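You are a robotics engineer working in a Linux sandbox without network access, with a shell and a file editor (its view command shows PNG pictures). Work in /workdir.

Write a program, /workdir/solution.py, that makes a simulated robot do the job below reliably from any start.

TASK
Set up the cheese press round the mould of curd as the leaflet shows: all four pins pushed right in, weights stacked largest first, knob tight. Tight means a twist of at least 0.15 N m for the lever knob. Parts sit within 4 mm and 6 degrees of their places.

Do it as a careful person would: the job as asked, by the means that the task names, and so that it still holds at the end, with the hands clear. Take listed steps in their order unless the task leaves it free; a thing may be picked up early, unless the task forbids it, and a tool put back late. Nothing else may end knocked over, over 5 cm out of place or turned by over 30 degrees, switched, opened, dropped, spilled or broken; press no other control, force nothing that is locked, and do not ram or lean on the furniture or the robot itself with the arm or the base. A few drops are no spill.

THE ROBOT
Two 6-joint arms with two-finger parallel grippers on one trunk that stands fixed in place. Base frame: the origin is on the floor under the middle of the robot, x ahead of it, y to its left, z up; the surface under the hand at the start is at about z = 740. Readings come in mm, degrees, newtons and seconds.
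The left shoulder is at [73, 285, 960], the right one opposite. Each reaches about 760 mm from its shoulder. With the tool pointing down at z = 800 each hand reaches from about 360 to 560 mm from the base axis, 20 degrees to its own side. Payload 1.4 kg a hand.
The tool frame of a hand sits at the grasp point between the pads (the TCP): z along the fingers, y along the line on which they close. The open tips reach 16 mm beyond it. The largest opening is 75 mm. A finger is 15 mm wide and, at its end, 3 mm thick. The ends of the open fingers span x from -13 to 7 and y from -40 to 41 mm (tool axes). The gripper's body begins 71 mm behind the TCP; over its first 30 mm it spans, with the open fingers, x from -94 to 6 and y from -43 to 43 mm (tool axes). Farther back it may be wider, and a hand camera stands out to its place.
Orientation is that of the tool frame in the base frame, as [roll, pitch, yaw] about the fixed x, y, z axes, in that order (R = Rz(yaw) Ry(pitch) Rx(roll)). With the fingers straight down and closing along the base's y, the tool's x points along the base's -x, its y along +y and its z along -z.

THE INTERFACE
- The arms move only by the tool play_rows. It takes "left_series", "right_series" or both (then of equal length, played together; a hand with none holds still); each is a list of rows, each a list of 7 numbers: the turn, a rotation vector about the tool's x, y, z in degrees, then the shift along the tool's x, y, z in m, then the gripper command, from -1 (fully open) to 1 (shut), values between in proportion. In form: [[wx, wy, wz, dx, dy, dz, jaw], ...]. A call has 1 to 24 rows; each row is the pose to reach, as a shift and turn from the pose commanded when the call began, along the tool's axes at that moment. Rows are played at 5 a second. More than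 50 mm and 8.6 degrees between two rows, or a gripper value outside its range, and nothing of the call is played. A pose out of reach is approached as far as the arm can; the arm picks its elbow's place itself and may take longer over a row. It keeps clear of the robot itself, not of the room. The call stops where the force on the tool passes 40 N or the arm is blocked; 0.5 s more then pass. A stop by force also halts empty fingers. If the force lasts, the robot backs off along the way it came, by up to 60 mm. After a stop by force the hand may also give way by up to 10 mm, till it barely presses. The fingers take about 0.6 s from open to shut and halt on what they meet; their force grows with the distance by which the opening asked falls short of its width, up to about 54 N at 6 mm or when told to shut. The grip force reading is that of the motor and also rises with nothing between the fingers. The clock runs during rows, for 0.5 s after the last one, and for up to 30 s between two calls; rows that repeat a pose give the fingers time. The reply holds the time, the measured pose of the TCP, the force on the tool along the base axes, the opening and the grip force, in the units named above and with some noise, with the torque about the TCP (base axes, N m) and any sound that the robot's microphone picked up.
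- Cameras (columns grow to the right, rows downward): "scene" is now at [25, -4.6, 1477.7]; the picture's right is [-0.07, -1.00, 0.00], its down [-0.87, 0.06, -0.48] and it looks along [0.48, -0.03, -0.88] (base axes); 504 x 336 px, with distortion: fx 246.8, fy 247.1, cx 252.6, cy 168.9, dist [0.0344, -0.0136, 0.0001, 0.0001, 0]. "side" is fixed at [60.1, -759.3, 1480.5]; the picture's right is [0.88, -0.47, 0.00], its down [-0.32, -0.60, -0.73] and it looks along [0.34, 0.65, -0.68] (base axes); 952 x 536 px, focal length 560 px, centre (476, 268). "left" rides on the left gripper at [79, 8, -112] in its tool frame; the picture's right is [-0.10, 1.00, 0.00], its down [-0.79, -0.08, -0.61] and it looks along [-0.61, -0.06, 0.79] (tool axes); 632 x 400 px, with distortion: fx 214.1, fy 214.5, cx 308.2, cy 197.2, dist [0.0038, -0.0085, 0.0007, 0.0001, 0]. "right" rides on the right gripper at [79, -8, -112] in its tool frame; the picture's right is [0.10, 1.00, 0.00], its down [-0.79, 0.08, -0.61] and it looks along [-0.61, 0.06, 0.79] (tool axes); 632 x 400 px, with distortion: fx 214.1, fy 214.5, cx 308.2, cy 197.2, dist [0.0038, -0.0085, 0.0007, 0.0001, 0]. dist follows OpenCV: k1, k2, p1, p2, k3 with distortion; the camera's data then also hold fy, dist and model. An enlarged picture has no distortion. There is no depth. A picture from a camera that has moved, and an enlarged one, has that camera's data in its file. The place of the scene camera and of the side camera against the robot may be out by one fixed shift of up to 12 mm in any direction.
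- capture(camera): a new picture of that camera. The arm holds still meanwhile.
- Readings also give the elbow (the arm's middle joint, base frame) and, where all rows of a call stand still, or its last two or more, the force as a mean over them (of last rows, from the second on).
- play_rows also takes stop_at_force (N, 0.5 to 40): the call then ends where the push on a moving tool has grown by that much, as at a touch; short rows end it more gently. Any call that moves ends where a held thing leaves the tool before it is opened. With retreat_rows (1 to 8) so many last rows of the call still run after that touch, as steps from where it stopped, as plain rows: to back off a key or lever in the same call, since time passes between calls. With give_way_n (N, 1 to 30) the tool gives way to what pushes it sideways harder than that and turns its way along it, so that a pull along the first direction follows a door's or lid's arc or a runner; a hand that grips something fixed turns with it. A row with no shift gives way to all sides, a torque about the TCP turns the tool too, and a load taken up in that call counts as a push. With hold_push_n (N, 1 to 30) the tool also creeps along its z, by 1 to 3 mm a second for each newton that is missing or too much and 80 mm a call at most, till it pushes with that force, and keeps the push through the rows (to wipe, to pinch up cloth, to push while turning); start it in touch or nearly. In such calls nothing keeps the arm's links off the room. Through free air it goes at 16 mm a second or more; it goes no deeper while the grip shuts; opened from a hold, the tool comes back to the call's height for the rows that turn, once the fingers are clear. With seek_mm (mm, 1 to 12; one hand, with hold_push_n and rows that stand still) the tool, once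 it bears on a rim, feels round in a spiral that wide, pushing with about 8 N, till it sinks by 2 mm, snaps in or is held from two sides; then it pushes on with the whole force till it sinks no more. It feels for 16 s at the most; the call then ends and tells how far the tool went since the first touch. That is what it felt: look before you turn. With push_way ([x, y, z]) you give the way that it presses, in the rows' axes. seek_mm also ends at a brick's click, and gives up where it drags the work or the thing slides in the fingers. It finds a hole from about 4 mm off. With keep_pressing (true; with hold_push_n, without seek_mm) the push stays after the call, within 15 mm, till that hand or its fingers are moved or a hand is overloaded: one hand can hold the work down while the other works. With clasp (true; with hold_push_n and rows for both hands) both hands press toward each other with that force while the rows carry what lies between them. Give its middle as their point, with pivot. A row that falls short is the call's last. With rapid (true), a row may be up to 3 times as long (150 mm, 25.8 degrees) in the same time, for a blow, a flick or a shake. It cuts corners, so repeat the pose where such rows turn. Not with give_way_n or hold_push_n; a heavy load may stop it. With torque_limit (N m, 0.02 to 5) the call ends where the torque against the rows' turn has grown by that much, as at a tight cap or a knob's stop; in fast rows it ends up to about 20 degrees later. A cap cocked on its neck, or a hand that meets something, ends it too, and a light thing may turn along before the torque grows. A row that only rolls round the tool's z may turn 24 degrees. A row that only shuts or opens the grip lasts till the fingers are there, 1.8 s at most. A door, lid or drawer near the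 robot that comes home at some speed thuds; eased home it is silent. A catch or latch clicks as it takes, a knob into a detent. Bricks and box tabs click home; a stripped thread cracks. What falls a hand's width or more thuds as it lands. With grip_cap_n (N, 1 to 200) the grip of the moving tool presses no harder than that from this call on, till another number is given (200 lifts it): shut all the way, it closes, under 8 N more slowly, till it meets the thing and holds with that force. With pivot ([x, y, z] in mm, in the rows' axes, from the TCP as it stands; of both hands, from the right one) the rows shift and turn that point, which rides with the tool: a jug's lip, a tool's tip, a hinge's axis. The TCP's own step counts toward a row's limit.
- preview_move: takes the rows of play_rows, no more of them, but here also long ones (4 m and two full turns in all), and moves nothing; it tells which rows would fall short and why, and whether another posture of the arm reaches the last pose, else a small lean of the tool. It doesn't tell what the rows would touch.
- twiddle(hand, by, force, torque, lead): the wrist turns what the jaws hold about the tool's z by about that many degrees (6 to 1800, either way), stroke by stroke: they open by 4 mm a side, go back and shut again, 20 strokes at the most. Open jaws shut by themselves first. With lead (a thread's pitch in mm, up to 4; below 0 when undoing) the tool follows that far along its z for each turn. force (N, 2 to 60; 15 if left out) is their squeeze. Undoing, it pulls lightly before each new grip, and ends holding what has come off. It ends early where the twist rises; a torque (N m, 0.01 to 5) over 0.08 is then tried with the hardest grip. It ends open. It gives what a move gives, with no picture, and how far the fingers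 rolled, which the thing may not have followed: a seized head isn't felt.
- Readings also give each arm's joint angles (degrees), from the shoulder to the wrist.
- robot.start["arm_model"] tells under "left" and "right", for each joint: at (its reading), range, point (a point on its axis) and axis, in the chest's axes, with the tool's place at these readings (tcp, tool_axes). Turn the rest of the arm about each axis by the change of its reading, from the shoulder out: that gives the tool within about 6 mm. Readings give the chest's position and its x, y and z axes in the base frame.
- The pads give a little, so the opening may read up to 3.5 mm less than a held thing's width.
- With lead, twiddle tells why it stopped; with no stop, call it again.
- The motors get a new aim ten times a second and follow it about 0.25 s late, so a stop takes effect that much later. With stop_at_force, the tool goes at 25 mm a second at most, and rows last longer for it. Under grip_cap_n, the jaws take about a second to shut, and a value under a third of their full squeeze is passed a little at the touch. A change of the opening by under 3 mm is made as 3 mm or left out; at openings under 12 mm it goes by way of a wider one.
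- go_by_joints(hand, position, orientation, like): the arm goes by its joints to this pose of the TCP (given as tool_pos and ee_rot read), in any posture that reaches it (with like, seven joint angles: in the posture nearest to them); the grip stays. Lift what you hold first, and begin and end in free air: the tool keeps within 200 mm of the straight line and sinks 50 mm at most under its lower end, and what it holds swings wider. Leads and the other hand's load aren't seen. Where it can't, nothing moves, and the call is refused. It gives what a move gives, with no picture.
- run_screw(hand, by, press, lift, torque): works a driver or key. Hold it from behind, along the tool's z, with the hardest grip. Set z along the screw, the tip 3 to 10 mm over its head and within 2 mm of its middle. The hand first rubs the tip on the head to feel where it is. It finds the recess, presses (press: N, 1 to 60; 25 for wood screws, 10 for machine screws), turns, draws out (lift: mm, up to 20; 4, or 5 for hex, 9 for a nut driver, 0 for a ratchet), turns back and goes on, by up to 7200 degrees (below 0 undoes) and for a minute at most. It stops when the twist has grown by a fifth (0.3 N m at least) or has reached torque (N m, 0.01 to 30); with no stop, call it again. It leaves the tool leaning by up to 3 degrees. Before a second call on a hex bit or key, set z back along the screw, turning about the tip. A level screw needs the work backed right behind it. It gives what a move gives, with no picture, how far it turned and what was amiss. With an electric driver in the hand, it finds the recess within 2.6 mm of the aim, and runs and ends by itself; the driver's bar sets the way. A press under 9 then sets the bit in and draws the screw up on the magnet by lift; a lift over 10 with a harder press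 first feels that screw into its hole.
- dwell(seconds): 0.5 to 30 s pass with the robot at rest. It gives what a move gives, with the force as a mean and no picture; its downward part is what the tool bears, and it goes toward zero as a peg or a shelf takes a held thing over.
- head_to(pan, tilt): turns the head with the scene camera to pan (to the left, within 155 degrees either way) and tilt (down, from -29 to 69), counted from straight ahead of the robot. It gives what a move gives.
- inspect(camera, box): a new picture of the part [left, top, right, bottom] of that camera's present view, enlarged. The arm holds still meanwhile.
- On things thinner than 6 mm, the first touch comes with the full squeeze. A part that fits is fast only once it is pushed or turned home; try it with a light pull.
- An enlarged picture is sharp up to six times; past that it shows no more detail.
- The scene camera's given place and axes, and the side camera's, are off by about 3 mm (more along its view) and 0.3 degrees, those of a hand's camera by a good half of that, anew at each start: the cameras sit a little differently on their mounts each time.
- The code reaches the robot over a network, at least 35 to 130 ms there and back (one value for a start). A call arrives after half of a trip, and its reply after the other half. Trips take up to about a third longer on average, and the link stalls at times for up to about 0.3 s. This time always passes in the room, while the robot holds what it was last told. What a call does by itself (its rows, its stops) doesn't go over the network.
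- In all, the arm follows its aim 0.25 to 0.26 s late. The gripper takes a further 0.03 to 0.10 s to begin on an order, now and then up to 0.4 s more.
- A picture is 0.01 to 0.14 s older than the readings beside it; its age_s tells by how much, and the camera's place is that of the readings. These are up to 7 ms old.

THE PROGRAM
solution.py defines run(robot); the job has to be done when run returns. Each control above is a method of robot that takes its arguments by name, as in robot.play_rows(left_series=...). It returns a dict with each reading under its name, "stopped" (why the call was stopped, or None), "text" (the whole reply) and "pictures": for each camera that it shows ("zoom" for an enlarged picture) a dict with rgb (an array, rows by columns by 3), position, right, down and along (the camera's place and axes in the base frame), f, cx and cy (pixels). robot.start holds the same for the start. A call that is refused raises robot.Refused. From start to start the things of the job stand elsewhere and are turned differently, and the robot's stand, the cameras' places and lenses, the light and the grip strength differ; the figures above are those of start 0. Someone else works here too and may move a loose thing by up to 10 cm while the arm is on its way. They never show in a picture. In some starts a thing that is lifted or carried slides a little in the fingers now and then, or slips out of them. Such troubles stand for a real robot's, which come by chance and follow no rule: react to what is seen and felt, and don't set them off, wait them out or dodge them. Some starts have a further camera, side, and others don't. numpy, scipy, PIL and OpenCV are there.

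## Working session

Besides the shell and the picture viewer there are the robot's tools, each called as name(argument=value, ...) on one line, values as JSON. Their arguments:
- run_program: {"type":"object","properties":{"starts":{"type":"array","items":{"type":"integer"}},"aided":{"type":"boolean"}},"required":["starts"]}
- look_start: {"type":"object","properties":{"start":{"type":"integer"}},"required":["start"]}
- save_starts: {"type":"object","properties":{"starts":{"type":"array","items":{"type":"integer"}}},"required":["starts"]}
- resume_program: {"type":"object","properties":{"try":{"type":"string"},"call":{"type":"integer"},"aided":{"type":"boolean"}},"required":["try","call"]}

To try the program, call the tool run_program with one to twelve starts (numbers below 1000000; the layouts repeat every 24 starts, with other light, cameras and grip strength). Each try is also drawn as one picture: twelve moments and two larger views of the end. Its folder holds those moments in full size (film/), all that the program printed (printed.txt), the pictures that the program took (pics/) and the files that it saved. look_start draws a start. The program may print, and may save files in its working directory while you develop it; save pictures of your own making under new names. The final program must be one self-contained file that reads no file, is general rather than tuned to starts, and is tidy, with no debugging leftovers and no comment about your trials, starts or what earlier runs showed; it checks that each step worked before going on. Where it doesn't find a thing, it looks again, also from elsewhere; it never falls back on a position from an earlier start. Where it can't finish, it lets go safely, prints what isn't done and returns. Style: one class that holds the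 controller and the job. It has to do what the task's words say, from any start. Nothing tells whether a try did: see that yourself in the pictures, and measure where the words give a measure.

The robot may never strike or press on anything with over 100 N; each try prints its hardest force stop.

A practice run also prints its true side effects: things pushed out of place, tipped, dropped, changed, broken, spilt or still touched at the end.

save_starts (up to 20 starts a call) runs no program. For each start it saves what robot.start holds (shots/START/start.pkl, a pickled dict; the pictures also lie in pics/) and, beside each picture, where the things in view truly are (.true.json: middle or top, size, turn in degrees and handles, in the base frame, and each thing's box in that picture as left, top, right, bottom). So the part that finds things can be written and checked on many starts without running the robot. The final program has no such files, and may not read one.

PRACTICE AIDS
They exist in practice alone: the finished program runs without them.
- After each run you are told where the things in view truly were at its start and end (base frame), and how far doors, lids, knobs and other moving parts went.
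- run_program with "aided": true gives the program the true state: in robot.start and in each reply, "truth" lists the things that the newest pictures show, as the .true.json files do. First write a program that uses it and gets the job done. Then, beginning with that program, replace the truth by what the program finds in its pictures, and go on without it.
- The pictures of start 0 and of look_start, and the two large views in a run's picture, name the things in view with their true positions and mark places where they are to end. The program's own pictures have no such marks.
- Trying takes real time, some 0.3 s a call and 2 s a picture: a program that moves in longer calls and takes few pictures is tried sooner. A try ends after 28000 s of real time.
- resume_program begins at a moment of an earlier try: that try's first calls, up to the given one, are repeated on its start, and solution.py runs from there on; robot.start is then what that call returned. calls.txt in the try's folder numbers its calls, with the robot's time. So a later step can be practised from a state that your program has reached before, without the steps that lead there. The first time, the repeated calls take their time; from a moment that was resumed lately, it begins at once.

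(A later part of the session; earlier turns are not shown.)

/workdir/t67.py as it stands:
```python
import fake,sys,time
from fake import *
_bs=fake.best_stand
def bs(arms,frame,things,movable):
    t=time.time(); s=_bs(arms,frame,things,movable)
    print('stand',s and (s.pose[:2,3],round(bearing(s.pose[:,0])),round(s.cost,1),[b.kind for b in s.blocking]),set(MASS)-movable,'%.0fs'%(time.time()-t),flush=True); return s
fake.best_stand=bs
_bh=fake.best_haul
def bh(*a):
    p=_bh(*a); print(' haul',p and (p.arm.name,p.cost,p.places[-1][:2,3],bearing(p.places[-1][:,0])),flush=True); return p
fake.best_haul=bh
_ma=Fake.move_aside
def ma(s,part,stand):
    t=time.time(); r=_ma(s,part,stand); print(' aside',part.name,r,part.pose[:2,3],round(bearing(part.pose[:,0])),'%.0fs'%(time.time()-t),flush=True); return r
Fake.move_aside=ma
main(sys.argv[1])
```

```bash
cd /workdir/src; cat e_plan.py; cat t67.py; cat fake.py; cat all.sh
```

```text
# ------------------------------------------------------------------------------------------- planning

PAD = np.array([1.0, 0.0, 12.0])  # the point of the tool that is put on the line where the pads meet a part
HOVER, KNOB_OPENING = 55.0, 54.0
ROUND = ("pan", "mould", "follower", "plunger", "knob", *WEIGHTS)
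PIN_ALONG_Y = turn(Z * 90)
# For a part that has toppled: the angles about its x at which it can lie, the height and width at which to pinch it,
# and the lean from which it drops back on its underside.
TUMBLES = {kind: Record(angles=angles, height=height, width=width, lean=lean) for kind, angles, height, width, lean in [
    ("mould", [90], 60, 3, 30), ("follower", [123], 30, 34, 45), ("bar", [90], 9, 18, 45), ("plunger", [90], 55, 20, 0),
    ("lever", [90, -90], 10, 20, 30), ("knob", [80, 180], 21, 32, 0),
    *[(name, [90], 6, 2 * radius, 45) for name, radius in WEIGHTS.items()]]}


def hand_spheres(arm, opening):
    """Spheres (centre and radius) that cover a hand, its wrist and its camera, with more room the farther back."""
    rows = [(x, y, -86, 18) for x in (-77, -55, -33, -11) for y in (-26, 0, 26)]
    rows += [(-44, 0, -125, 33), (-44, 0, -166, 38), (87, 8 * arm.side, -122, 20)]
    rows += [(x, x * arm.side / 11, -120, 8) for x in (0, 20, 40, 60)]
    for z in (14.7, 11.5, 8, 4, 0, -5, -11, -18, -27, -38, -50, -62):
        low, radius = np.interp(z, FINGER[:, 0], FINGER[:, 1]), np.interp(z, FINGER[:, 0], FINGER[:, 2]) / 2
        rows += [(x, side * (opening / 2 + radius), z, radius)
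                 for x in np.linspace(low + radius, 6 - radius, 4) for side in (-1, 1)]
    rows = np.array(rows, float)
    rows[:, 3] += 0.04 * (16 - rows[:, 2])
    return rows


def part_spheres(form, place):
    """Points that outline a part at a pose, as spheres without size."""
    points = np.vstack(form.edges[:, :3])
    _, first = np.unique(np.round(points / max(form.radius / 8, 6)), axis=0, return_index=True)
    return np.c_[carry(place, points[first]), np.zeros(len(first))]


def gaps_between(things, centres, radii, reach=30.0):
    """The least gap between each set of spheres and the things, up to reach."""
    points, radii = centres.reshape(-1, 3).T.copy(), np.broadcast_to(radii, centres.shape[:-1]).ravel()
    gaps, low, high = np.full(len(radii), reach), points.min(1), points.max(1)
    for thing in things:
        form, middle, back = thing.form, carry(thing.pose, thing.form.centre), inverse(thing.pose)
        if np.linalg.norm(middle - np.clip(middle, low, high)) < form.radius + radii.max() + reach:
            local = back[:3, :3] @ points + back[:3, 3:]
            outside = np.maximum(form.low[:, None] - local, local - form.high[:, None]).max(0)
            near = np.flatnonzero(outside - radii < gaps)
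            if len(near):
                gaps[near] = np.minimum(gaps[near], distance(form, local[:, near].T) - radii[near])
    return gaps.reshape(centres.shape[:-1]).min(-1)


def room_for(arm, angles, spheres, things):
    """The least gap that an arm keeps from the things, the table and its own upper arm, at each set of angles."""
    tools, joints, axes = chain(arm, angles)
    centres = tools[:, :3, :3] @ spheres[:, :3].T + tools[:, :3, 3:]
    upper, offsets = joints[:, 2] - joints[:, 1], centres - joints[:, 1, :, None]
    along = np.clip(upper[:, None] @ offsets / arm.links[1] ** 2, 0, 1)
    own = (np.linalg.norm(offsets - along * upper[..., None], axis=1) - spheres[:, 3] - 50).min(1)
    forearm = [joints[:, 2] + share * (joints[:, 3] - joints[:, 2]) for share in (0.4, 0.7, 1.0)]
    centres = np.concatenate([centres, np.stack([*forearm, joints[:, 4] + 55 * axes[:, 4]], 2)], 2).swapaxes(1, 2)
    radii = np.r_[spheres[:, 3], 50, 50, 50, 46]
    return np.min([own, (centres[..., 2] - TABLE - radii).min(1), gaps_between(things, centres, radii)], 0)


def strain(arm, angles):
    """A cost for postures near joint limits, a straight elbow or a folded wrist; endless beyond them."""
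    spare, angles = leeway(arm, angles), np.nan_to_num(angles)
    return np.where(spare < 5, np.inf, 8 / np.maximum(spare - 3, 1) + (np.maximum(55 - angles[..., 2], 0) / 22) ** 2
                    + (angles[..., 4] / 55) ** 4)


def rate(arm, tools, ways, lengths, openings, things):
    """The cost of each tool pose for a hand that backs straight away from it, against its way, by the lengths."""
    spheres = np.unique(np.vstack([hand_spheres(arm, opening) for opening in np.atleast_1d(openings)]), axis=0)
    tools = np.repeat(tools[:, None], len(lengths), 1)
    tools[..., :3, 3] -= np.reshape(ways, (-1, 1, 3)) * np.array(lengths, float)[:, None]
    angles = angles_for(arm, tools)
    cost = strain(arm, angles).max(1)
    for k in range(len(lengths)):
        fine = np.flatnonzero(cost < np.inf)
        if len(fine):
            _, first, same = np.unique(angles[fine, k].round(1), axis=0, return_index=True, return_inverse=True)
            room = room_for(arm, angles[fine[first], k], spheres, things)[same.ravel()]
            cost[fine] += np.where(room < 1, np.inf, (2.0 if k else 1.0) / np.maximum(room, 1))
    return cost


def hold_at(low, heading, tilt):
    """The tool pose that puts the pads over a point, with the fingertips just down to its height."""
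    lift = 4 * np.cos(np.radians(tilt)) + 5 * abs(np.sin(np.radians(tilt)))
    return aim(np.add(low, lift * Z), heading, tilt) @ pose(-PAD)


def toppled(part):
    return part.kind in TUMBLES and part.pose[2, 2] < 0.8


def grasps_of(part):
    """The ways to take a part as it lies: tool poses in its axes, with the widths, the opening and their costs.

    The costs are shaken up after each mishap with the part, so that other ways get their turn.
    """
    kind, around, tilts = part.kind, range(0, 360, 15), range(-20, 51, 5)
    if toppled(part):
        height, width = TUMBLES[kind].height, TUMBLES[kind].width
        across, tilts, opening = part.pose[:3, 0 if kind in ROUND else 2], range(-55, 56, 5), min(width + 24, 75)
        spots = [(carry(part.pose, (side, 0, height)) - 5 * Z, bearing(across) + k, width, 0)
                 for side in ((-40.5, 40.5) if kind == "mould" else (0,)) for k in (-90, 90)]
    elif kind in ("pan", "mould"):
        radius, height = (56.5, 11 + 2 * (part.mishaps % 2)) if kind == "pan" else (40.5, 50)
        spots = [(turn(Z * heading) @ Y * radius * side + Z * height, heading, 3, 0)
                 for heading in around for side in (-1, 1)]
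        opening = 30
    elif kind in ("bar", "lever"):
        width, tilts = 50 if kind == "bar" else 16, range(-45, 51, 5)
        spots = [((x, 0, height), heading, width, abs(x) / 25 + height / 8)
                 for x in (-30, -15, 0, 15, 30) for heading in (0, 180) for height in (4, 8)]
        opening = width + 22
    elif kind == "frame":
        spots = [((x, 0, height), heading, 42 if heading % 180 == 0 else 24, (x < 0) * 3 + (heading % 180 == 0))
                 for x in POSTS for height in (85, 115) for heading in (90, 270, 0, 180)]
        spots += [((x, 0, 190), heading, 30, (x < 0) * 3 + 1.5) for x in POSTS for heading in (0, 180)]
        opening, tilts = 70, range(0, 81, 10)
    elif kind == "pin":
        low = carry(part.pose, (-31.5, 0, 0)) - 6.2 * Z
        spots, opening = [(low, bearing(part.pose[:, 0]) + k, 16, 0) for k in (0, 180)], 32
    else:
        width, height = dict(follower=(34, 24), plunger=(20, 55), knob=(30.5, 15)).get(kind) or (2 * WEIGHTS[kind], 2.5)
        around = range(0, 360, 60) if kind == "knob" else around
        spots, opening = [((0, 0, height), heading, width, 0) for heading in around], min(width + 22, 75)
    rows = [(hold_at(low, heading, tilt), width, cost + (0 if kind == "frame" else ((tilt - 20) / 35) ** 2))
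            for low, heading, width, cost in spots for tilt in tilts]
    tools, widths, costs = map(np.array, zip(*rows))
    costs += np.random.default_rng(part.mishaps).uniform(0, 0.6 * max(part.mishaps - 1, 0), len(costs))
    return Record(tools=inverse(part.pose) @ tools if kind == "pin" or toppled(part) else tools, widths=widths,
                  costs=costs, opening=opening)


def seat(goals, way=-Z, depth=0.0):
    """A place for a part: the poses that will do, the way in, and how far before its end the part meets a rim."""
    return Record(goals=np.array(goals), way=np.array(way, float), depth=depth)


def alike(kind, place):
    """The poses of a part that look the same as this one."""
    period = 15 if kind in ROUND else 180 if kind == "bar" else 360
    return [place @ upright((0, 0, 0), yaw) for yaw in range(0, 360, period)]


def leg_costs(arm, grasps, target, things, openings, wanted=True):
    """For each grasp, the least cost of coming to a seat with it and leaving, and the goal that gives it."""
    costs = np.full((len(target.goals), len(grasps.tools)), np.inf)
    wanted = np.broadcast_to(wanted, costs.shape)
    if wanted.any():
        lengths = (0, target.depth / 2 + 10, target.depth + 25)
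        costs[wanted] = rate(arm, (target.goals[:, None] @ grasps.tools)[wanted], target.way, lengths, openings, things)
    return costs.min(0), costs.argmin(0)


def pick_costs(arm, part, grasps, things, way=-Z):
    return grasps.costs + leg_costs(arm, grasps, seat([part.pose], way, HOVER - 25), [*things, part], grasps.opening)[0]


def in_seat(part, target):
    """Whether a part is in a seat or on its rim."""
    offset = target.goals[0][:3, 3] - part.pose[:3, 3]
    short = offset @ target.way
    return -6 < short < target.depth + 14 and np.linalg.norm(offset - short * target.way) < 15


def best_carry(arms, part, target, things):
    """The cheapest arm and grasp that take a part from where it lies to a seat, or None."""
    grasps, seated, best = grasps_of(part), in_seat(part, target) and not toppled(part), None
    ways = (part.pose @ grasps.tools)[:, :3, 2]
    ways = ways if toppled(part) else np.broadcast_to(target.way if seated else -Z, ways.shape)
    for arm in arms:
        picks = pick_costs(arm, part, grasps, things, ways)
        places, goals = leg_costs(arm, grasps, target, things, grasps.widths[0] + np.array([0, 12]), picks < np.inf)
        k = (picks + places).argmin()
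        if picks[k] + places[k] < (best.cost if best else np.inf):
            best = Record(arm=arm, cost=picks[k] + places[k], grasp=grasps.tools[k], way=ways[k], width=grasps.widths[k],
                          opening=grasps.opening, goal=target.goals[goals[k]], seated=seated)
    return best


def copy_at(thing, place):
    return Record(**{**vars(thing), "pose": place})


def surroundings(part, point):
    """Points that span what a close look at a point of a part should show."""
    return carry(part.pose, point) + 0.75 * min(part.form.radius, 40) * np.vstack([np.eye(3), -np.eye(3)])


def free_spots(part, things, on_table, room):
    """Poses in which a part can lie on the table with room about it."""
    yaws = [0] if part.kind in ROUND else range(-90, 90 if part.kind == "bar" else 270, 30)
    spots = np.array([upright((x, y, TABLE), yaw) for x in range(240, 620, 30) for y in range(-690, 700, 30)
                      for yaw in yaws]) @ lying(part.kind)
    points = np.einsum("nij,mj->nmi", spots[:, :3, :3], part_spheres(part.form, pose())[:, :3]) + spots[:, None, :3, 3]
    fine = on_table(points).all(1)
    return spots[fine][gaps_between(things, points[fine], 0.0, 40.0) > room]


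def best_relay(arms, part, target, things, spots, later=None):
    """The cheapest carry to a spot from which the part can go on to its seat, among the things as they are later."""
    if not len(spots):
        return None
    laid, later = copy_at(part, resting(part.kind, (0, 0), 0)), later or things
    first, second = grasps_of(part), grasps_of(laid)
    there, onward = np.full((2, len(spots)), np.inf)
    for arm in arms:
        seats = leg_costs(arm, second, target, later, second.widths[0] + np.array([0, 12]))[0] if target else 0
        swung = [upright(spot[:3, 3], bearing(part.pose[:, 0]) + bearing(spot[:3, 3] - arm.base)
                         - bearing(part.pose[:3, 3] - arm.base)) for spot in spots] if part.kind in ROUND else spots
        for total, places, grasps, costs in ((there, swung, first, pick_costs(arm, part, first, things)),
                                             (onward, spots, second, second.costs + seats)):
            for k in np.flatnonzero(costs < costs.min() + 2.5):
                np.minimum(total, costs[k] + strain(arm, angles_for(arm, places @ grasps.tools[k])), out=total)
    guess = there + onward + np.linalg.norm(spots[:, :3, 3] - part.pose[:3, 3], axis=1) / 500
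    best = None
    for _ in range(25):
        k = guess.argmin()
        if guess[k] >= (best.cost - 1.0 if best else np.inf):
            break
        plan = best_carry(arms, part, seat(alike(part.kind, spots[k])), things)
        rest = plan and best_carry(arms, copy_at(part, spots[k]), target or seat([spots[k]]), later)
        if rest and plan.cost + rest.cost < (best.cost if best else np.inf):
            best, plan.cost = plan, plan.cost + rest.cost
        guess += 0.6 * (np.linalg.norm(spots[:, :3, 3] - spots[k, :3, 3], axis=1) < 50)
        guess[k] = np.inf
    return best


def best_spot(arm, things, spots):
    """The pose in which an arm can best lay down what it holds, or None."""
    nearest = np.argsort(np.linalg.norm(spots[:, :3, 3] - arm.held.pose[:3, 3], axis=1))[:400]
    goals = np.array([goal for spot in spots[nearest] for goal in alike(arm.held.kind, spot)[::3]]).reshape(-1, 4, 4)
    costs = rate(arm, goals @ inverse(arm.in_hand), -Z, (0, HOVER), arm.width + 12, things)
    return goals[(costs + np.linspace(0, 1, len(costs))).argmin()] if (costs < np.inf).any() else None


def best_righting(arms, part, things, spots, direct=False):
    """The carry that sets a toppled part upright or nearly so, or else lays it where the next carry can."""
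    places = [place for spot in spots for place in alike(part.kind, spot)[::2]]
    places = np.random.default_rng(part.mishaps).permutation(np.reshape(places, (-1, 4, 4)))[:300]
    tumble, sign = TUMBLES[part.kind], 1 if part.kind in ROUND else np.sign(part.pose[2, 1])
    for lean in range(0, tumble.lean + 1, 15):
        plan = best_carry(arms, part, seat(places @ pose(Z * lean / 6) @ lying(part.kind, sign * lean)), things)
        if plan:
            return plan
    lean = max(tumble.angles[0], angle_between(part.pose[:3, 2], Z) - 75)
    for goal in () if direct else places[:60] @ lying(part.kind, sign * lean):
        plan = best_carry(arms, part, seat([goal]), things)
        if plan and plan.cost < 8 and best_righting(arms, copy_at(part, goal), things, spots, True):
            return plan
    return None


def frame_ways(start, stand):
    """Lists of poses that take the frame to its stand: it is shifted first if it has to be turned round."""
    yaw = bearing(start[:, 0])
    change, shift = wrap(bearing(stand[:, 0]) - yaw), stand[:3, 3] - start[:3, 3]
    shares = np.linspace(0, 1, int(np.linalg.norm(shift) / 20) + 2)
    if abs(change) < 45:
        return [np.array([upright(start[:3, 3] + share * shift, yaw + share * change) for share in shares])]
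    return [np.array([upright(start[:3, 3] + share * shift, yaw) for share in shares]
                     + [upright(stand[:3, 3], yaw + angle) for angle in np.linspace(0, total, int(abs(total) / 8) + 2)[1:]])
            for total in (change, change - 360 * np.sign(change)) if abs(total) < 215]


def frame_gaps(places, thing):
    """How near the frame's base comes to a thing at each of its places."""
    base = np.array([(x, y, 8) for x in np.linspace(-160, 160, 17) for y in np.linspace(-75, 75, 9)])
    return gaps_between([thing], np.einsum("nij,mj->nmi", places[:, :3, :3], base) + places[:, None, :3, 3], 0.0, 40.0)


def best_stand(arms, frame, things, movable):
    """Where the frame should stand for the hands to reach all of it, at little cost in clearing the way."""
    stands = np.array([frame.pose] + [upright((x, y, TABLE), yaw) for x in range(385, 510, 15)
                                      for y in range(-150, 340, 15) for yaw in range(-120, -59, 10)])
    needs = [[aim((AXIS, 0, 255), heading, tilt) for heading in (0, 180) for tilt in (28, 35, 42)]] * 3
    needs += [[aim((x, -95, z + 5), 90, tilt) for tilt in (32, 42)] for x, z in HOLES]
    needs += [[aim((120, 0, 305), heading, tilt) for heading in range(0, 181, 30) for tilt in (25, 35)]] * 2
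    farther = pose(12 * X) @ stands[:, None]
    cost = sum(np.min([strain(arm, angles_for(arm, farther @ tools)).min(1) for arm in arms], 0) for tools in needs)
    cost += np.r_[0, 2 + np.linalg.norm(stands[1:, :3, 3] - frame.pose[:3, 3], axis=1) / 200]
    cost += np.abs(wrap(np.degrees(np.arctan2(stands[:, 1, 0], stands[:, 0, 0])) + 90)) / 40
    best = Record(cost=np.inf)
    for k in np.argsort(cost):
        if cost[k] >= best.cost:
            break
        way = np.vstack(frame_ways(frame.pose, stands[k]))
        gaps = [(thing, frame_gaps(way, thing)) for thing in things]
        blocking = [thing for thing, gap in gaps if gap.min() < min(18, gap[0] - 1) or gap[-1] < min(28, gap[0] - 1)]
        total = cost[k] + sum(1 + thing.form.radius / 200 if thing.kind in movable else np.inf for thing in blocking)
        if total < best.cost:
            best = Record(cost=total, pose=stands[k], way=way, blocking=blocking)
    return best if best.cost < np.inf else None


def screened(arms, part, things, screen):
    """Whether a further thing would make a part much harder to pick up."""
    grasps = grasps_of(part)
    free, behind = [min(pick_costs(arm, part, grasps, around).min() for arm in arms) for around in (things, [*things, screen])]
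    return behind > free + 1.5


def best_haul(arms, frame, stand, things):
    """The arm and grasp that take the frame farthest toward its stand, with the poses that it goes through."""
    grasps, best = grasps_of(frame), None
    picks = frame.pose @ grasps.tools
    for arm, way in itertools.product(arms, frame_ways(frame.pose, stand)):
        costs = grasps.costs + rate(arm, picks, picks[:, :3, 2], (0, 20, HOVER + 20), grasps.opening, [*things, frame])
        for k in np.flatnonzero(costs < np.inf):
            tools = way @ grasps.tools[k]
            along = rate(arm, tools, tools[:, :3, 2], (0, HOVER), grasps.opening, things)
            angles = angles_for(arm, tools)
            leads = torques(arm, angles, 9.81 * MASS["frame"] * Z, carry(inverse(grasps.tools[k]), MASS_CENTRE["frame"]))
            along += (np.abs(leads / STIFFNESS).max(1) / 10.5) ** 8
            along[leeway(arm, angles - [0, 4, 3, 11, 0, 0]) < 2] = np.inf
            along = np.maximum.accumulate(along)
            left = len(way) - 1 - np.arange(len(way))
            total = costs[k] + along + 4 * (left > 0) + 0.5 * left
            total[:min(3, len(way) - 1)] = np.inf
            if total.min() < (best.cost if best else np.inf):
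                best = Record(arm=arm, cost=total.min(), grasp=grasps.tools[k], way=picks[k, :3, 2], width=grasps.widths[k],
                              opening=grasps.opening, places=way[:total.argmin() + 1], seated=False)
    return best


def best_stroke(arms, knob, things):
    """The arm and the tool poses, in the knob's place, of the longest stroke that turns it clockwise."""
    best = Record(gain=0)
    for arm, tilt in itertools.product(arms, range(20, 41, 5)):
        tools = np.array([hold_at(Z * 15, heading, tilt) for heading in range(180, -180, -8)])
        costs = rate(arm, pose(knob.pose[:3, 3]) @ tools, -Z, (0, -7, 30), KNOB_OPENING, things)
        for first, count in itertools.product(range(len(tools)), range(6, 20)):
            gain = count - 1.5 * costs[first:first + count].max() if first + count <= len(tools) else 0
            if gain > best.gain:
                best = Record(gain=gain, arm=arm, tools=tools[first:first + count])
    return best if best.gain else None


def seat_of(name, parts):
    """Where the leaflet puts a part."""
    frame, lever = parts["frame"].pose, parts["lever"].pose
    if name.startswith("pin"):
        x, z = HOLES[int(name[3:])]
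        face = -25 if z < 170 else -15
        return seat([frame @ pose((x, face + 21.5, z), PIN_ALONG_Y)], frame[:3, 1], 71.5 + face)
    if name in WEIGHTS or name == "knob":
        height = THREAD_START if name == "knob" else LEVER_HEIGHT + 12 * list(WEIGHTS).index(name)
        return seat(alike(name, lever @ pose((SPINDLE, 0, height))), -lever[:3, 2], 82 - height)
    parent, offset, depth = dict(
        pan=("frame", (AXIS, 0, BASE_TOP), 6.4), mould=("pan", (0, 0, 4), 5), follower=("mould", (0, 0, 40), 30),
        bar=("frame", (AXIS, 0, SHOULDER), POST_TOP - SHOULDER), plunger=("frame", (AXIS, 0, 106), 46),
        lever=("frame", (POSTS[0] - PIVOT, 0, 179.5), POST_TOP - 179.5))[name]
    return seat(alike(name, parts[parent].pose @ pose(offset)), -Z, depth)


def lying(kind, tumble=0):
    """The pose of a part on level ground at the origin, tumbled by an angle about its x."""
    rotation = turn(Y * 4.3 if kind == "pin" else X * tumble)
    return pose(-Z * (SHAPES[kind].edges[:, :3] @ rotation[2]).min(), rotation)


def resting(kind, position, yaw):
    """The pose in which a part is laid on the table."""
    return upright((*position[:2], TABLE), yaw) @ lying(kind)


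def line(arm, start, end, step=12.0):
    """Joint angles that take the tool straight from one pose to another."""
    length, angle = apart(start, end)
    count = int(max(length / step, angle * 3 / step)) + 1
    return angles_for(arm, np.array([between(start, end, k / count) for k in range(1, count + 1)]))


def marks(arm, angles):
    """Three points that ride with the tool and tell how far it moves."""
    return tool_at(arm, angles)[..., :3, :] @ np.array([(0, 0, 0, 1), (0, 0, -250, 1), (200, 0, 0, 1)]).T


def spread_out(arm, corners, step):
    """Joint angles along straight lines through corners, with the tool moving by about step from one to the next."""
    dense = np.vstack([np.linspace(a, b, 30, endpoint=False) for a, b in zip(corners, corners[1:])] + [corners[-1]])
    gone = np.r_[0, np.cumsum(np.linalg.norm(np.diff(marks(arm, dense), axis=0), axis=1).max(1) + 1e-6)]
    stops = np.linspace(0, gone[-1], int(gone[-1] / step) + 2)
    return np.array([np.interp(stops, gone, column) for column in dense.T]).T


def route(arm, start, goal, spheres, things, level, seed):
    """Corners of a free way between two postures, or None; level is a direction of the tool to keep upward."""
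    ends = np.array([start, goal])
    tight = room_for(arm, ends, spheres, things)

    def crowding(angles):
        away = np.linalg.norm(marks(arm, angles)[:, None] - marks(arm, ends), axis=2).max(2)
        room, wanted = room_for(arm, angles, spheres, things), (tight - 1.5 + 0.15 * away).min(1)
        tipped = level is not None and tool_at(arm, angles)[:, 2, :3] @ level < np.cos(np.radians(15))
        return np.where((room < np.minimum(wanted, 10)) | tipped, np.inf, np.maximum(np.minimum(wanted, 24) - room, 0))

    def crowding_along(a, b):
        return crowding(spread_out(arm, [a, b], 22)).max()

    if crowding_along(start, goal) < 2:
        return ends
    rng, count = np.random.default_rng(seed), 400
    tools = tool_at(arm, start + np.clip(rng.uniform(-0.4, 1.4, (count, 1)), 0, 1) * (goal - start))
    rise = rng.uniform(0, 1, (count, 1)) ** 1.5 * np.maximum(1150 - tools[:, 2:3, 3], 80)
    inward = (arm.base - tools[:, :3, 3]) * (1, 1, 0) * rng.uniform(-0.1, 0.45, (count, 1)) * np.minimum(rise / 80, 1)
    back = tools[:, :3, 2] * np.maximum(rng.uniform(-200, 130, (count, 1)), 0)
    tools[:, :3, 3] += rise * (Z + rng.normal(size=(count, 3)) * (0.2, 0.2, 0)) + inward - back
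    nodes = angles_for(arm, tools) + rng.normal(size=(count, 6)) * rise / 50 * (level is None)
    aside = [turn(Z * (heading + 20 * seed)) @ (1, 0, 0.2 * seed) for heading in range(0, 360, 60) if seed]
    near = [shifted(end, length * way) for end in tool_at(arm, ends) for way in (Z, -end[:3, 2], *aside)
            for length in (50, 110, 180)]
    nodes = np.vstack([angles_for(arm, near), nodes])
    nodes = nodes[leeway(arm, nodes) > 3]
    nodes = np.vstack([ends, nodes[crowding(nodes) < 1 + 4 * seed][:90 + 20 * seed]]) if len(nodes) else ends
    lengths = np.linalg.norm((nodes[:, None] - nodes) * (2, 2, 2, 1, 1, 0.5), axis=2)
    costs, tried, best, least = 5 + lengths + lengths ** 2 / 30, set(), None, np.inf
    while len(tried) < 500 + 300 * seed:
        (_, bound, *_), before = dijkstra(costs, indices=0, return_predecessors=True)
        if bound * (1.1 + len(tried) / 100) >= least:
            break
        way = [1]
        while way[0] > 0:
            way.insert(0, before[way[0]])
        for i, j in {(min(pair), max(pair)) for pair in zip(way, way[1:])} - tried:
            costs[i, j] = costs[j, i] = costs[i, j] + 15 * crowding_along(nodes[i], nodes[j])
            tried.add((i, j))
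        if costs[way[:-1], way[1:]].sum() < least:
            best, least = way, costs[way[:-1], way[1:]].sum()
    if best is None:
        return None
    for corner in best[1:-1]:
        k = best.index(corner)
        if crowding_along(nodes[best[k - 1]], nodes[best[k + 1]]) < 2:
            best.remove(corner)
    return nodes[best]cat: t67.py: No such file or directory
cat: fake.py: No such file or directory
cat: all.sh: No such file or directory
```

```bash
cd /workdir; ls; cat t67.py; cat fake.py; cat all.sh; cat mk.sh; cat dev.py; cat d8.py
```

```text
D.pkl
S.pkl
S2.pkl
all.sh
an1.py
ba.py
build.py
bv.py
cols.pkl
d1.py
d10.py
d2.py
d3.py
d4.py
d5.py
d6.py
d7.py
d8.py
d9.py
dev.py
dims.py
dl.sh
e.py
e1.py
fake.py
jl.py
kin.py
leaf.pkl
lg.sh
lib.py
meas.py
mem.txt
mk.sh
mont.py
new_f.py
o1.txt
o2.txt
ov.sh
pics
res.pkl
runs
shots
show.py
solution.py
src
start0
sub.py
sv.py
svdata.pkl
t1.py
t10.py
t11.py
t12.py
t13.py
t14.py
t15.py
t16.py
t17.py
t18.py
t19.py
t2.py
t20.py
t21.py
t22.py
t23.py
t24.py
t25.py
t26.py
t27.py
t28.py
t29.py
t3.py
t30.py
t31.py
t32.py
t33.py
t34.py
t35.py
t36.py
t37.py
t38.py
t39.py
t4.py
t40.py
t41.py
t42.py
t43.py
t44.py
t45.py
t46.py
t47.py
t48.py
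t49.py
t5.py
t50.py
t51.py
t52.py
t53.py
t54.py
t55.py
t56.py
t57.py
t58.py
t59.py
t6.py
t60.py
t61.py
t62.py
t63.py
t64.py
t65.py
t66.py
t67.py
t7.py
t8.py
t9.py
truths.txt
v
wb.py
import fake,sys,time
from fake import *
_bs=fake.best_stand
def bs(arms,frame,things,movable):
    t=time.time(); s=_bs(arms,frame,things,movable)
    print('stand',s and (s.pose[:2,3],round(bearing(s.pose[:,0])),round(s.cost,1),[b.kind for b in s.blocking]),set(MASS)-movable,'%.0fs'%(time.time()-t),flush=True); return s
fake.best_stand=bs
_bh=fake.best_haul
def bh(*a):
    p=_bh(*a); print(' haul',p and (p.arm.name,p.cost,p.places[-1][:2,3],bearing(p.places[-1][:,0])),flush=True); return p
fake.best_haul=bh
_ma=Fake.move_aside
def ma(s,part,stand):
    t=time.time(); r=_ma(s,part,stand); print(' aside',part.name,r,part.pose[:2,3],round(bearing(part.pose[:,0])),'%.0fs'%(time.time()-t),flush=True); return r
Fake.move_aside=ma
main(sys.argv[1])
"""offline kinematic stand-in: python fake.py layout|state.pkl ..."""
import sys,time,traceback
from lib import *
for _f in ('g_control','h_job'): pass
exec(open('src/g_control.py').read()+open('src/h_job.py').read())
st=pickle.load(open('shots/0/start.pkl','rb'))
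class Fake(CheesePress):
    def __init__(s,arg):
        s.out=[]; s.rows=0; s.rack=[]
        if arg.endswith('.pkl'):
            vars(s).update(pickle.load(open(arg,'rb'))[1])
            for t in [*s.parts.values(),*s.fixtures]: t.form=SHAPES.get(t.kind,t.form); t.mishaps=0; t.lost=t.askew=False; t.refuted=[]
            s.table=getattr(s.table,'lines',s.table)
        else:
            s.parts,s.fixtures=true_world(int(arg)); fr=s.parts['frame'].pose[:3,3]
            s.fixtures.append(Record(kind='leaflet',form=SHAPES['leaflet'],pose=upright(fr+(225,0,0))))
            x0=s.parts['lever'].pose[0,3]-40; y=fr[1]+30
            s.table=ConvexHull(np.array([(x0,y-700),(898,y-700),(898,y+620),(x0,y+620)])).equations
            s.arms=[make_arm(h,st['arm_model'][h],np.array(st['chest position'])) for h in('left','right')]
            for arm in s.arms:
                arm.motor=arm.link=angles_for(arm,aim((60,arm.side*560,980),arm.side*90,10))
                arm.opening,arm.jaw,arm.held,arm.centre=75.,-1.,None,np.zeros(3)
        for arm in s.arms:
            vars(arm).setdefault('read',Record(base=arm.base,links=arm.links,tip=arm.tip)); amend(arm,-arm.faults.mean+np.r_[np.zeros(15),float(os.environ.get('BX',0)),np.zeros(5)])
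        b=float(os.environ.get('BERTH',0)); s.fixtures[0].pose=pose((b,0,b))
        if not arg.endswith('.pkl'):
            for k,p in enumerate(sorted([s.parts['pin%d'%k].pose for k in range(4)],key=lambda p:p[0,3])): s.parts['pin%d'%k].pose=p
    def drive(s,arm,path,*a,**k):
        if not np.isfinite(path).all(): raise Trouble('cant reach')
        lw=leeway(arm,path).min()
        if lw<2: s.out.append('[LIMIT %.0f %s]'%(lw,sys._getframe(2).f_code.co_name))
        arm.motor=arm.link=path[-1].copy(); s.rows+=len(path)+4
        if arm.jaw<1: arm.opening=(1-arm.jaw)*37.5
        if arm.held: arm.held.pose=s.tool(arm)@arm.in_hand
        return dict(stopped=None)
    def plunge(s,arm,shift): s.drive(arm,line(arm,s.tool(arm),shifted(s.tool(arm),shift),1.6))
    def look(s,arm,*a,**k):
        for t in s.things: t.support=1; t.seen=100
        return [],[]
    def grip(s,part,plan):
        s.out.append('%s:%s%d/%.1f'%(part.name[:4],plan.arm.name[0].upper(),round(tilt_of(part.pose@plan.grasp)),plan.cost)); s.w=plan.width
        return super().grip(part,plan)
    def set_jaws(s,arm,o,*a,**k):
        super().set_jaws(arm,o,*a,**k)
        if o==0: arm.opening=s.w
    def lay(s,arm,goal,*a):
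        s.out.append('>(%d,%d,%d)'%(*goal[:2,3],bearing(goal[:,0]))); return super().lay(arm,goal,*a)
    def find(s,part,*a):
        lean=angle_between(part.pose[:3,2],Z); s.out.append('lean%d'%lean)
        part.pose=upright((*part.pose[:2,3],740),bearing(part.pose[:,0]))@lying(part.kind,0 if lean<60 else 80)
    def haul(s,frame,plan):
        r=super().haul(frame,plan); s.out.append('>(%d,%d,%d)'%(*frame.pose[:2,3],bearing(frame.pose[:,0]))); return r
def main(arg):
    t0=time.time(); j=Fake(arg)
    try:
        if not j.parts['frame'].mounted: j.place_frame(j.parts['frame'])
        for n in ORDER:
            if not j.parts[n].mounted: j.mount(j.parts[n])
        s=best_stroke(j.arms,j.parts['knob'],j.others(j.parts['knob'])); j.out.append('stroke %s%d/%d'%(s.arm.name[0],len(s.tools),tilt_of(s.tools[0])) if s else 'NOSTROKE')
    except Trouble as t:
        j.out.append('FAIL %s @%s'%(t,'/'.join(f.name for f in traceback.extract_tb(t.__traceback__)[1:])))
        tb=t.__traceback__
        while tb.tb_next: tb=tb.tb_next
        j.loc=tb.tb_frame.f_locals
    print(arg.split('/')[-2] if '/' in arg else arg,' '.join(j.out),'| %.0fs cpu, %.0fs sim'%(time.time()-t0,j.rows/5),flush=True)
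    return j
if __name__=='__main__':
    for a in sys.argv[1:]: main(a)
#!/bin/bash
export OMP_NUM_THREADS=1; cd /workdir
a=${@:-$(seq 0 23)}
echo $a | tr ' ' '\n' | xargs -P2 -n1 python fake.py 2>&1 | sed -E 's/(pan|moul|foll|bar|pin.|plun|leve|blac|red|gree|yell|knob):[LR]-?[0-9]+\/[0-2]\.[0-9] ([^>])/\2/g;s/(pan|moul|foll|bar|pin.|plun|leve|blac|red|gree|yell|knob):[LR]-?[0-9]+\/[0-2]\.[0-9] ([^>])/\2/g' | sort -n
#!/bin/bash
# usage: mk.sh [state.pkl|-] [stop]
s=${1:--}; [ "$s" = "-" ] && s=None || s="'/workdir/$s'"
echo "def run(robot): go(robot,$s,'$2')" > /workdir/d2.py
cd /workdir && python build.py dev.py d2.py
import pickle,time,os,traceback,glob,sys
from PIL import Image
np.set_printoptions(precision=1,suppress=True,linewidth=200)
NAMES={'press frame':'frame','whey pan':'pan','cheese mould':'mould','follower disc':'follower','guide bar':'bar','plunger rod':'plunger','press lever':'lever','steel pin':'pin','black weight':'black','red weight':'red','green weight':'green','yellow weight':'yellow','lever knob':'knob'}
T0=time.time(); LOG=open('log.txt','w',buffering=1)
import builtins
def log(*a): builtins.print('[%d %.0f]'%(Spy.n,time.time()-T0),*a,file=LOG)
class Spy:
    n=0; truth=None; t=0; last=None
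    def __init__(s,r): s.r=r; s.start=r.start; s.Refused=r.Refused; Spy.t=r.start.get('time_s')
    def __getattr__(s,k):
        def f(**kw):
            r=getattr(s.r,k)(**kw); Spy.n+=1; Spy.t=r.get('time_s',Spy.t)
            if 'left_force' in r: Spy.last={k:v for k,v in r.items() if k!='pictures'}
            if r.get('pictures') and 'truth' in r: Spy.truth=r['truth']
            if r.get('stopped') or 'out of reach' in r.get('text',''): log('STOPPED',r.get('stopped'),[l for l in r['text'].split('\n') if not l.startswith(('left_','right_','chest','head','time'))])
            for l in r.get('text','').split('\n'):
                if 'sound' in l.lower() or 'heard' in l.lower(): log('SOUND',l[:200])
            return r
        return f
def overlay(view,things,screens,k=1.5):
    im=cv2.resize(np.clip(view.rgb,0,255).astype(np.uint8),None,fx=k,fy=k,interpolation=cv2.INTER_CUBIC)
    e=visible_edges(view,things,screens,gap=3)
    for p,c in zip(e.pixel,e.contrast):
        q=np.round((p+.5)*k-.5).astype(int); im[q[1]:q[1]+1,q[0]:q[0]+1]=(0,255,0) if c.any() else (255,0,255)
    return cv2.resize(im,(948,600))
def wrap_method(name,after=None,before=None):
    global log
    old=getattr(CheesePress,name)
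    def f(self,*a,**k):
        b=before and before(self,*a,**k)
        r=old(self,*a,**k)
        try: after and after(self,r,b,*a,**k)
        except Exception as e: log('DEVERR',name,repr(e))
        return r
    f.__name__=name; setattr(CheesePress,name,f)
def slim(t): return Record(kind=t.kind,name=getattr(t,'name',t.kind),pose=t.pose.copy(),mounted=getattr(t,'mounted',False))
def rel(t):
    f=[u for u in Spy.truth if u['name']=='press frame']
    return carry(inverse(upright((*f[0]['centre'][:2],740),f[0]['yaw'])),t['centre']) if f else t['centre']
def pre_look(self,arm,*a,**k):
    for t in self.things: t.seen=0; t.support=0
    return self.tool(arm),arm.held and arm.in_hand.copy(),[slim(t) for t in self.things if t.kind not in UNMODELLED]
ML=[]
wrap_method('match',lambda s,r,b,*a:ML.append('%d/%.2f'%(r[0],r[1]/max(r[0],1))))
def post_look(self,r,b,arm,focus=None,spots=(),seated=False,width=1.0):
    if len(ML)>1: log('PRINT RELOOK',ML)
    ML.clear()
    views,(hand,)=r; shown=[t for t in self.things if t.kind not in UNMODELLED]
    Image.fromarray(np.hstack([overlay(v,shown,[hand]) for v in views[-3:]] if len(views)<4 else [overlay(v,shown,[hand]) for v in (views[0],views[1],views[3])])).save('L%04d.jpg'%Spy.n,quality=88)
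    pickle.dump(dict(views=[Record(**{**vars(v),'rgb':v.rgb.astype(np.uint8),'slopes':{}}) for v in views],hand=hand.pose,opening=arm.opening,before=b,things=[slim(t) for t in shown],held=arm.held and arm.held.name,truth=Spy.truth,link=arm.link),open('L%04d.pkl'%Spy.n,'wb'))
    m='look %s hand %s %s'%(arm.name[0],hand.pose[:3,3]-b[0][:3,3],turn_of(hand.pose@inverse(b[0])))
    if arm.held: d=arm.in_hand@inverse(b[1]); m+=' held %s %s'%(carry(d,PAD)-PAD,turn_of(d))
    if focus: o=[t for t in b[2] if t.name==focus.name][0]; m+=' focus %s %s'%(focus.pose[:3,3]-o.pose[:3,3],turn_of(focus.pose@inverse(o.pose)))
    if seated and Spy.truth: m+=' TRUE %s est %s'%([(rel(t),t['tilt']) for t in Spy.truth if NAMES[t['name']]==focus.kind and t['centre'][2]>765][-1:],carry(inverse(self.parts['frame'].pose),carry(focus.pose,focus.form.centre)))
    log(m,' '.join('%s:%d/%.2f'%(getattr(t,'name',t.kind)[:4],t.seen,t.support) for t in shown if t.kind=='frame' or t is focus or t is arm.held))
wrap_method('look',post_look,pre_look)
wrap_method('grip',lambda s,r,b,part,plan:log('gripped',part.name,plan.arm.name,'opening',plan.arm.opening,'width',plan.width,'cost %.1f'%plan.cost,'tilt %.0f'%angle_between(s.tool(plan.arm)[:3,2],-Z),'q',plan.arm.motor.round()))
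QUIET=[1]
wrap_method('run_up',lambda s,r,b,arm,tool,way:QUIET[0] or log('  run_up',carry(tool,PAD)-carry(s.tool(arm),PAD),turn_of(tool@inverse(s.tool(arm))),'m %.2f'%arm.drag.mean[12]))
def st(s,arm,target): return 'short %.1f lat %s F %s'%(s.short_of(arm.held,target),((carry(arm.held.pose,target.leads)-carry(target.goal,target.leads))@target.across.T).ravel(),np.array(Spy.last[arm.name+'_force']))+' rot %s'%turn_of(arm.held.pose@inverse(target.goal))
wrap_method('feed',lambda s,r,b,arm,target,aside:log(' fed',st(s,arm,target)))
def tg(s,arm): return s.aim_at(arm.held,arm.held.pose)
def near(s,arm): return arm.held and arm.held.kind!='frame' and apart(tg(s,arm).goal,arm.held.pose)[0]<100
wrap_method('plunge',lambda s,r,b,arm,*a:near(s,arm) and log('   plunged depth',tg(s,arm).depth,st(s,arm,tg(s,arm))),lambda s,arm,*a:near(s,arm) and log('   gate',st(s,arm,tg(s,arm))))
wrap_method('travel',lambda s,r,b,arm,tool,*a:log('travel',arm.name,tool[:3,3].round(),'miss',tool[:3,3]-s.tool(arm)[:3,3],'m %.2f'%arm.drag.mean[12]))
wrap_method('leave_seated',lambda s,r,b,*a:log('SEATED',b.name,s.sits_right(b),'short %.1f'%s.short_of(b,s.aim_at(b,b.pose))),lambda s,arm,*a:arm.held)
wrap_method('find',lambda s,r,b,part,*a:log('FOUND',part.name,part.pose[:3,3],part.pose[:3,2],'TRUE',[(t['centre'],t['tilt']) for t in Spy.truth or [] if NAMES[t['name']]==part.kind]),lambda s,part,*a:log('FIND',part.name,part.pose is not None and part.pose[:3,3]))
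wrap_method('look_at_knob',lambda s,r,b,*a:log('knob gap %.1f'%r))
wrap_method('haul',lambda s,r,b,frame,plan:log('HAULED',frame.pose[:2,3],bearing(frame.pose[:,0]),'wanted',plan.places[-1][:2,3],bearing(plan.places[-1][:,0])))
wrap_method('rub',lambda s,r,b,arm,target,*a:log('   rubbed',st(s,arm,target)),lambda s,arm,target,*a:log('   stuck %.1f'%s.short_of(arm.held,target)))
def save(job,tag):
    d={k:v for k,v in vars(job).items() if k!='robot'}
    for v in [job.head]+[a.lens for a in job.arms]:
        if v: v.slopes={}
    pickle.dump((Spy.n,d),open('S%04d_%s.pkl'%(Spy.n,tag),'wb')); log('==== state',tag,'t',Spy.t)
def begin(robot,state=None):
    robot=Spy(robot)
    if not state: return CheesePress(robot)
    job=CheesePress.__new__(CheesePress); Spy.n,d=pickle.load(open(state,'rb')); vars(job).update(d); job.robot=robot
    for t in [*job.parts.values(),*job.fixtures]: t.form=SHAPES.get(t.kind,t.form); vars(t).setdefault('mishaps',0); [vars(t).setdefault(k,False) for k in('lost','askew')]; vars(t).setdefault('refuted',[])
    vars(job).setdefault('rack',[])
    for a in job.arms:
        if hasattr(a,'lens_shift'): a.lens.pose=pose(a.lens_shift)@a.lens.pose; del a.lens_shift
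    job.table=getattr(job.table,'lines',job.table)
    return job
def world(job): log('WORLD',' '.join('%s(%.0f,%.0f,%.0f)'%(t.kind,*carry(t.pose,t.form.centre)[:2],bearing(t.pose[:,0])) for t in job.things))
def print(*a):
    tb=sys.exc_info()[2]; log('PRINT',*a,tb and '@'+'/'.join(f.name for f in traceback.extract_tb(tb) if f.name!='f') or '')
log('wall',time.strftime('%H:%M:%S'),'cpus',os.cpu_count(),os.getcwd())
class Halt(Exception): pass
def go(robot,state=None,stop=None):
    job=begin(robot,state); P=CheesePress.persist
    def persist(self,step,*parts):
        tag=parts[0].name if parts else step.__name__
        if step==self.tighten: tag='tighten'
        elif (state and step==self.survey) or (parts and parts[0].mounted): return True
        if tag in('frame','pan'): world(self)
        if parts: save(self,tag)
        if tag==stop: raise Halt
        return P(self,step,*parts)
    CheesePress.persist=persist
    try: job.work()
    except Halt: pass
    except Exception: log(traceback.format_exc())
    import resource; log('RSS',resource.getrusage(0).ru_maxrss//1024,'cpu %.0f'%time.process_time(),'t',Spy.t)
    return job
_views=CheesePress.table_views
def table_views(self):
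    v=_views(self)
    if self.table is not None: pickle.dump(dict(views=[Record(**{**vars(x),'rgb':x.rgb.astype(np.uint8),'slopes':{}}) for x in v],things=[slim(t) for t in self.things if t.kind!='stranger'],table=self.table,truth=Spy.truth),open('T%04d.pkl'%Spy.n,'wb'))
    return v
CheesePress.table_views=table_views
JL=open('joints.pkl','wb')
_play=CheesePress.play
def play(self,arm,commands,**k):
    m0=arm.motor.copy(); r=_play(self,arm,commands,**k)
    pickle.dump(dict(n=Spy.n,arm=arm.name,m0=m0,cmds=np.array(commands),m1=angles_for(arm.read,self.read_pose(r,arm)),drag=arm.drag.mean.copy(),F=r[arm.name+'_force'],M=r[arm.name+'_moment'],t=r['time_s'],q=r[arm.name+'_joint angles'],op=r[arm.name+'_opening']),JL); JL.flush()
    return r
CheesePress.play=play
_note=CheesePress.note
def note(self,reply,mover=None,path=()):
    if mover: pickle.dump(dict(want=path[-1].copy()),JL)
    return _note(self,reply,mover,path)
CheesePress.note=note
_search=search
def search(views,kind,known,table,dropped=False):
    r=_search(views,kind,known,table,dropped)
    if dropped:
        pickle.dump(dict(views=[Record(**{k:v for k,v in {**vars(x),'rgb':x.rgb.astype(np.uint8),'slopes':{}}.items() if k!='shares'}) for x in views],kind=kind,known=[Record(kind=t.kind,pose=t.pose,form=t.form if t.kind in('hand','stranger') else None) for t in known],floors=[Record(lines=table)],truth=Spy.truth),open('W%04d.pkl'%Spy.n,'wb'))
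        log('  searched',kind,len(views),[(int(100*x.score),*carry(x.pose,x.form.centre).astype(int).tolist(),int(angle_between(x.pose[:3,2],Z))) for x in r[:3]])
    return r
wrap_method('search_seat',lambda s,r,b,part:log('  seat',[int(100*x.score) for x in r]))
wrap_method('push_home',lambda s,r,b,*a:log('  pushed'))

wrap_method('steady',lambda s,r,b,arm:log('  steady %.2f %.2f'%apart(b[0],s.tool(arm)),'n',Spy.n-b[1],'elbow %.0f'%arm.motor[2]),lambda s,arm:(s.tool(arm),Spy.n))
def run(robot):
    job=begin(robot); job.survey(); world(job)
    rng=np.random.default_rng(int(abs(job.parts['frame'].pose[1,3])*1000))
    names=['pin0','pin3','knob','plunger','follower','mould','pan','bar','lever','black','red','green','yellow','knob','lever']
    for name in list(dict.fromkeys(rng.permutation(names)))[:6]:
        part=job.parts[name]; todo=[1]
        def step(part):
            job.set_upright(part)
            spots=free_spots(part,job.others(part),job.on_table,32)
            spots=spots[(np.abs(spots[:,1,3]-job.parts['frame'].pose[1,3])<480)&(spots[:,0,3]>300)]
            spots=spots[rng.permutation(len(spots))[:8]]
            plan=best_carry(job.arms,part,seat([g for s in spots for g in alike(part.kind,s)[::3]]),job.others(part))
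            if not plan: raise Trouble('no plan')
            job.take(part,plan); arm=plan.arm
            if todo:
                todo.pop(); base=rng.random()<0.35 and part.form.radius<60
                for k in range(200):
                    h=rng.uniform(40,220); goal=shifted(plan.goal,h*Z)
                    if base and k<150: goal[:2,3]=carry(job.parts['frame'].pose,(rng.uniform(100,140),rng.uniform(-45,45),0))[:2]; goal[2,3]+=30
                    tool=goal@inverse(arm.in_hand); t=rng.uniform(-45,45)
                    tool=about(tool[:3,3],t*(tool[:3,0] if part.kind in('bar','lever') else tool[:3,1])*(part.kind!='mould'))@tool
                    q=angles_for(arm,tool)
                    if leeway(arm,q)>10 and room_for(arm,q[None],job.spheres(arm),job.others(part))[0]>25: break
                job.travel(arm,tool); log('DROP',name,'h %.0f tilt %.0f base %d'%(h,t,base),carry(part.pose,part.form.centre))
                if part.kind in('pan','mould'): job.rest(arm,8,grip_cap_n=1)
                held=arm.held; arm.held=None; arm.jaw=1-min(arm.width+10,75)/37.5
                job.slide(arm,shifted(tool,(*rng.normal(size=2)*10,15)),free=False,grip_cap_n=200); arm.jaw=1; arm.held=held; job.rest(arm,5)
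            job.lay(arm,plan.goal); job.look(arm,part); log('LAID',name,'%.2f'%part.support,[(t['centre'],t['tilt']) for t in Spy.truth if NAMES[t['name']]==part.kind][:4])
        try:
            ok=job.persist(step,part); log('RESULT',name,ok)
            if not ok:
                job.persist(job.stand_clear)
                if part.lost: part.lost=False; part.pose=None
        except Exception: log(traceback.format_exc()); break
    job.persist(job.stand_clear); job.table_views()
ATTEMPTS=4
```

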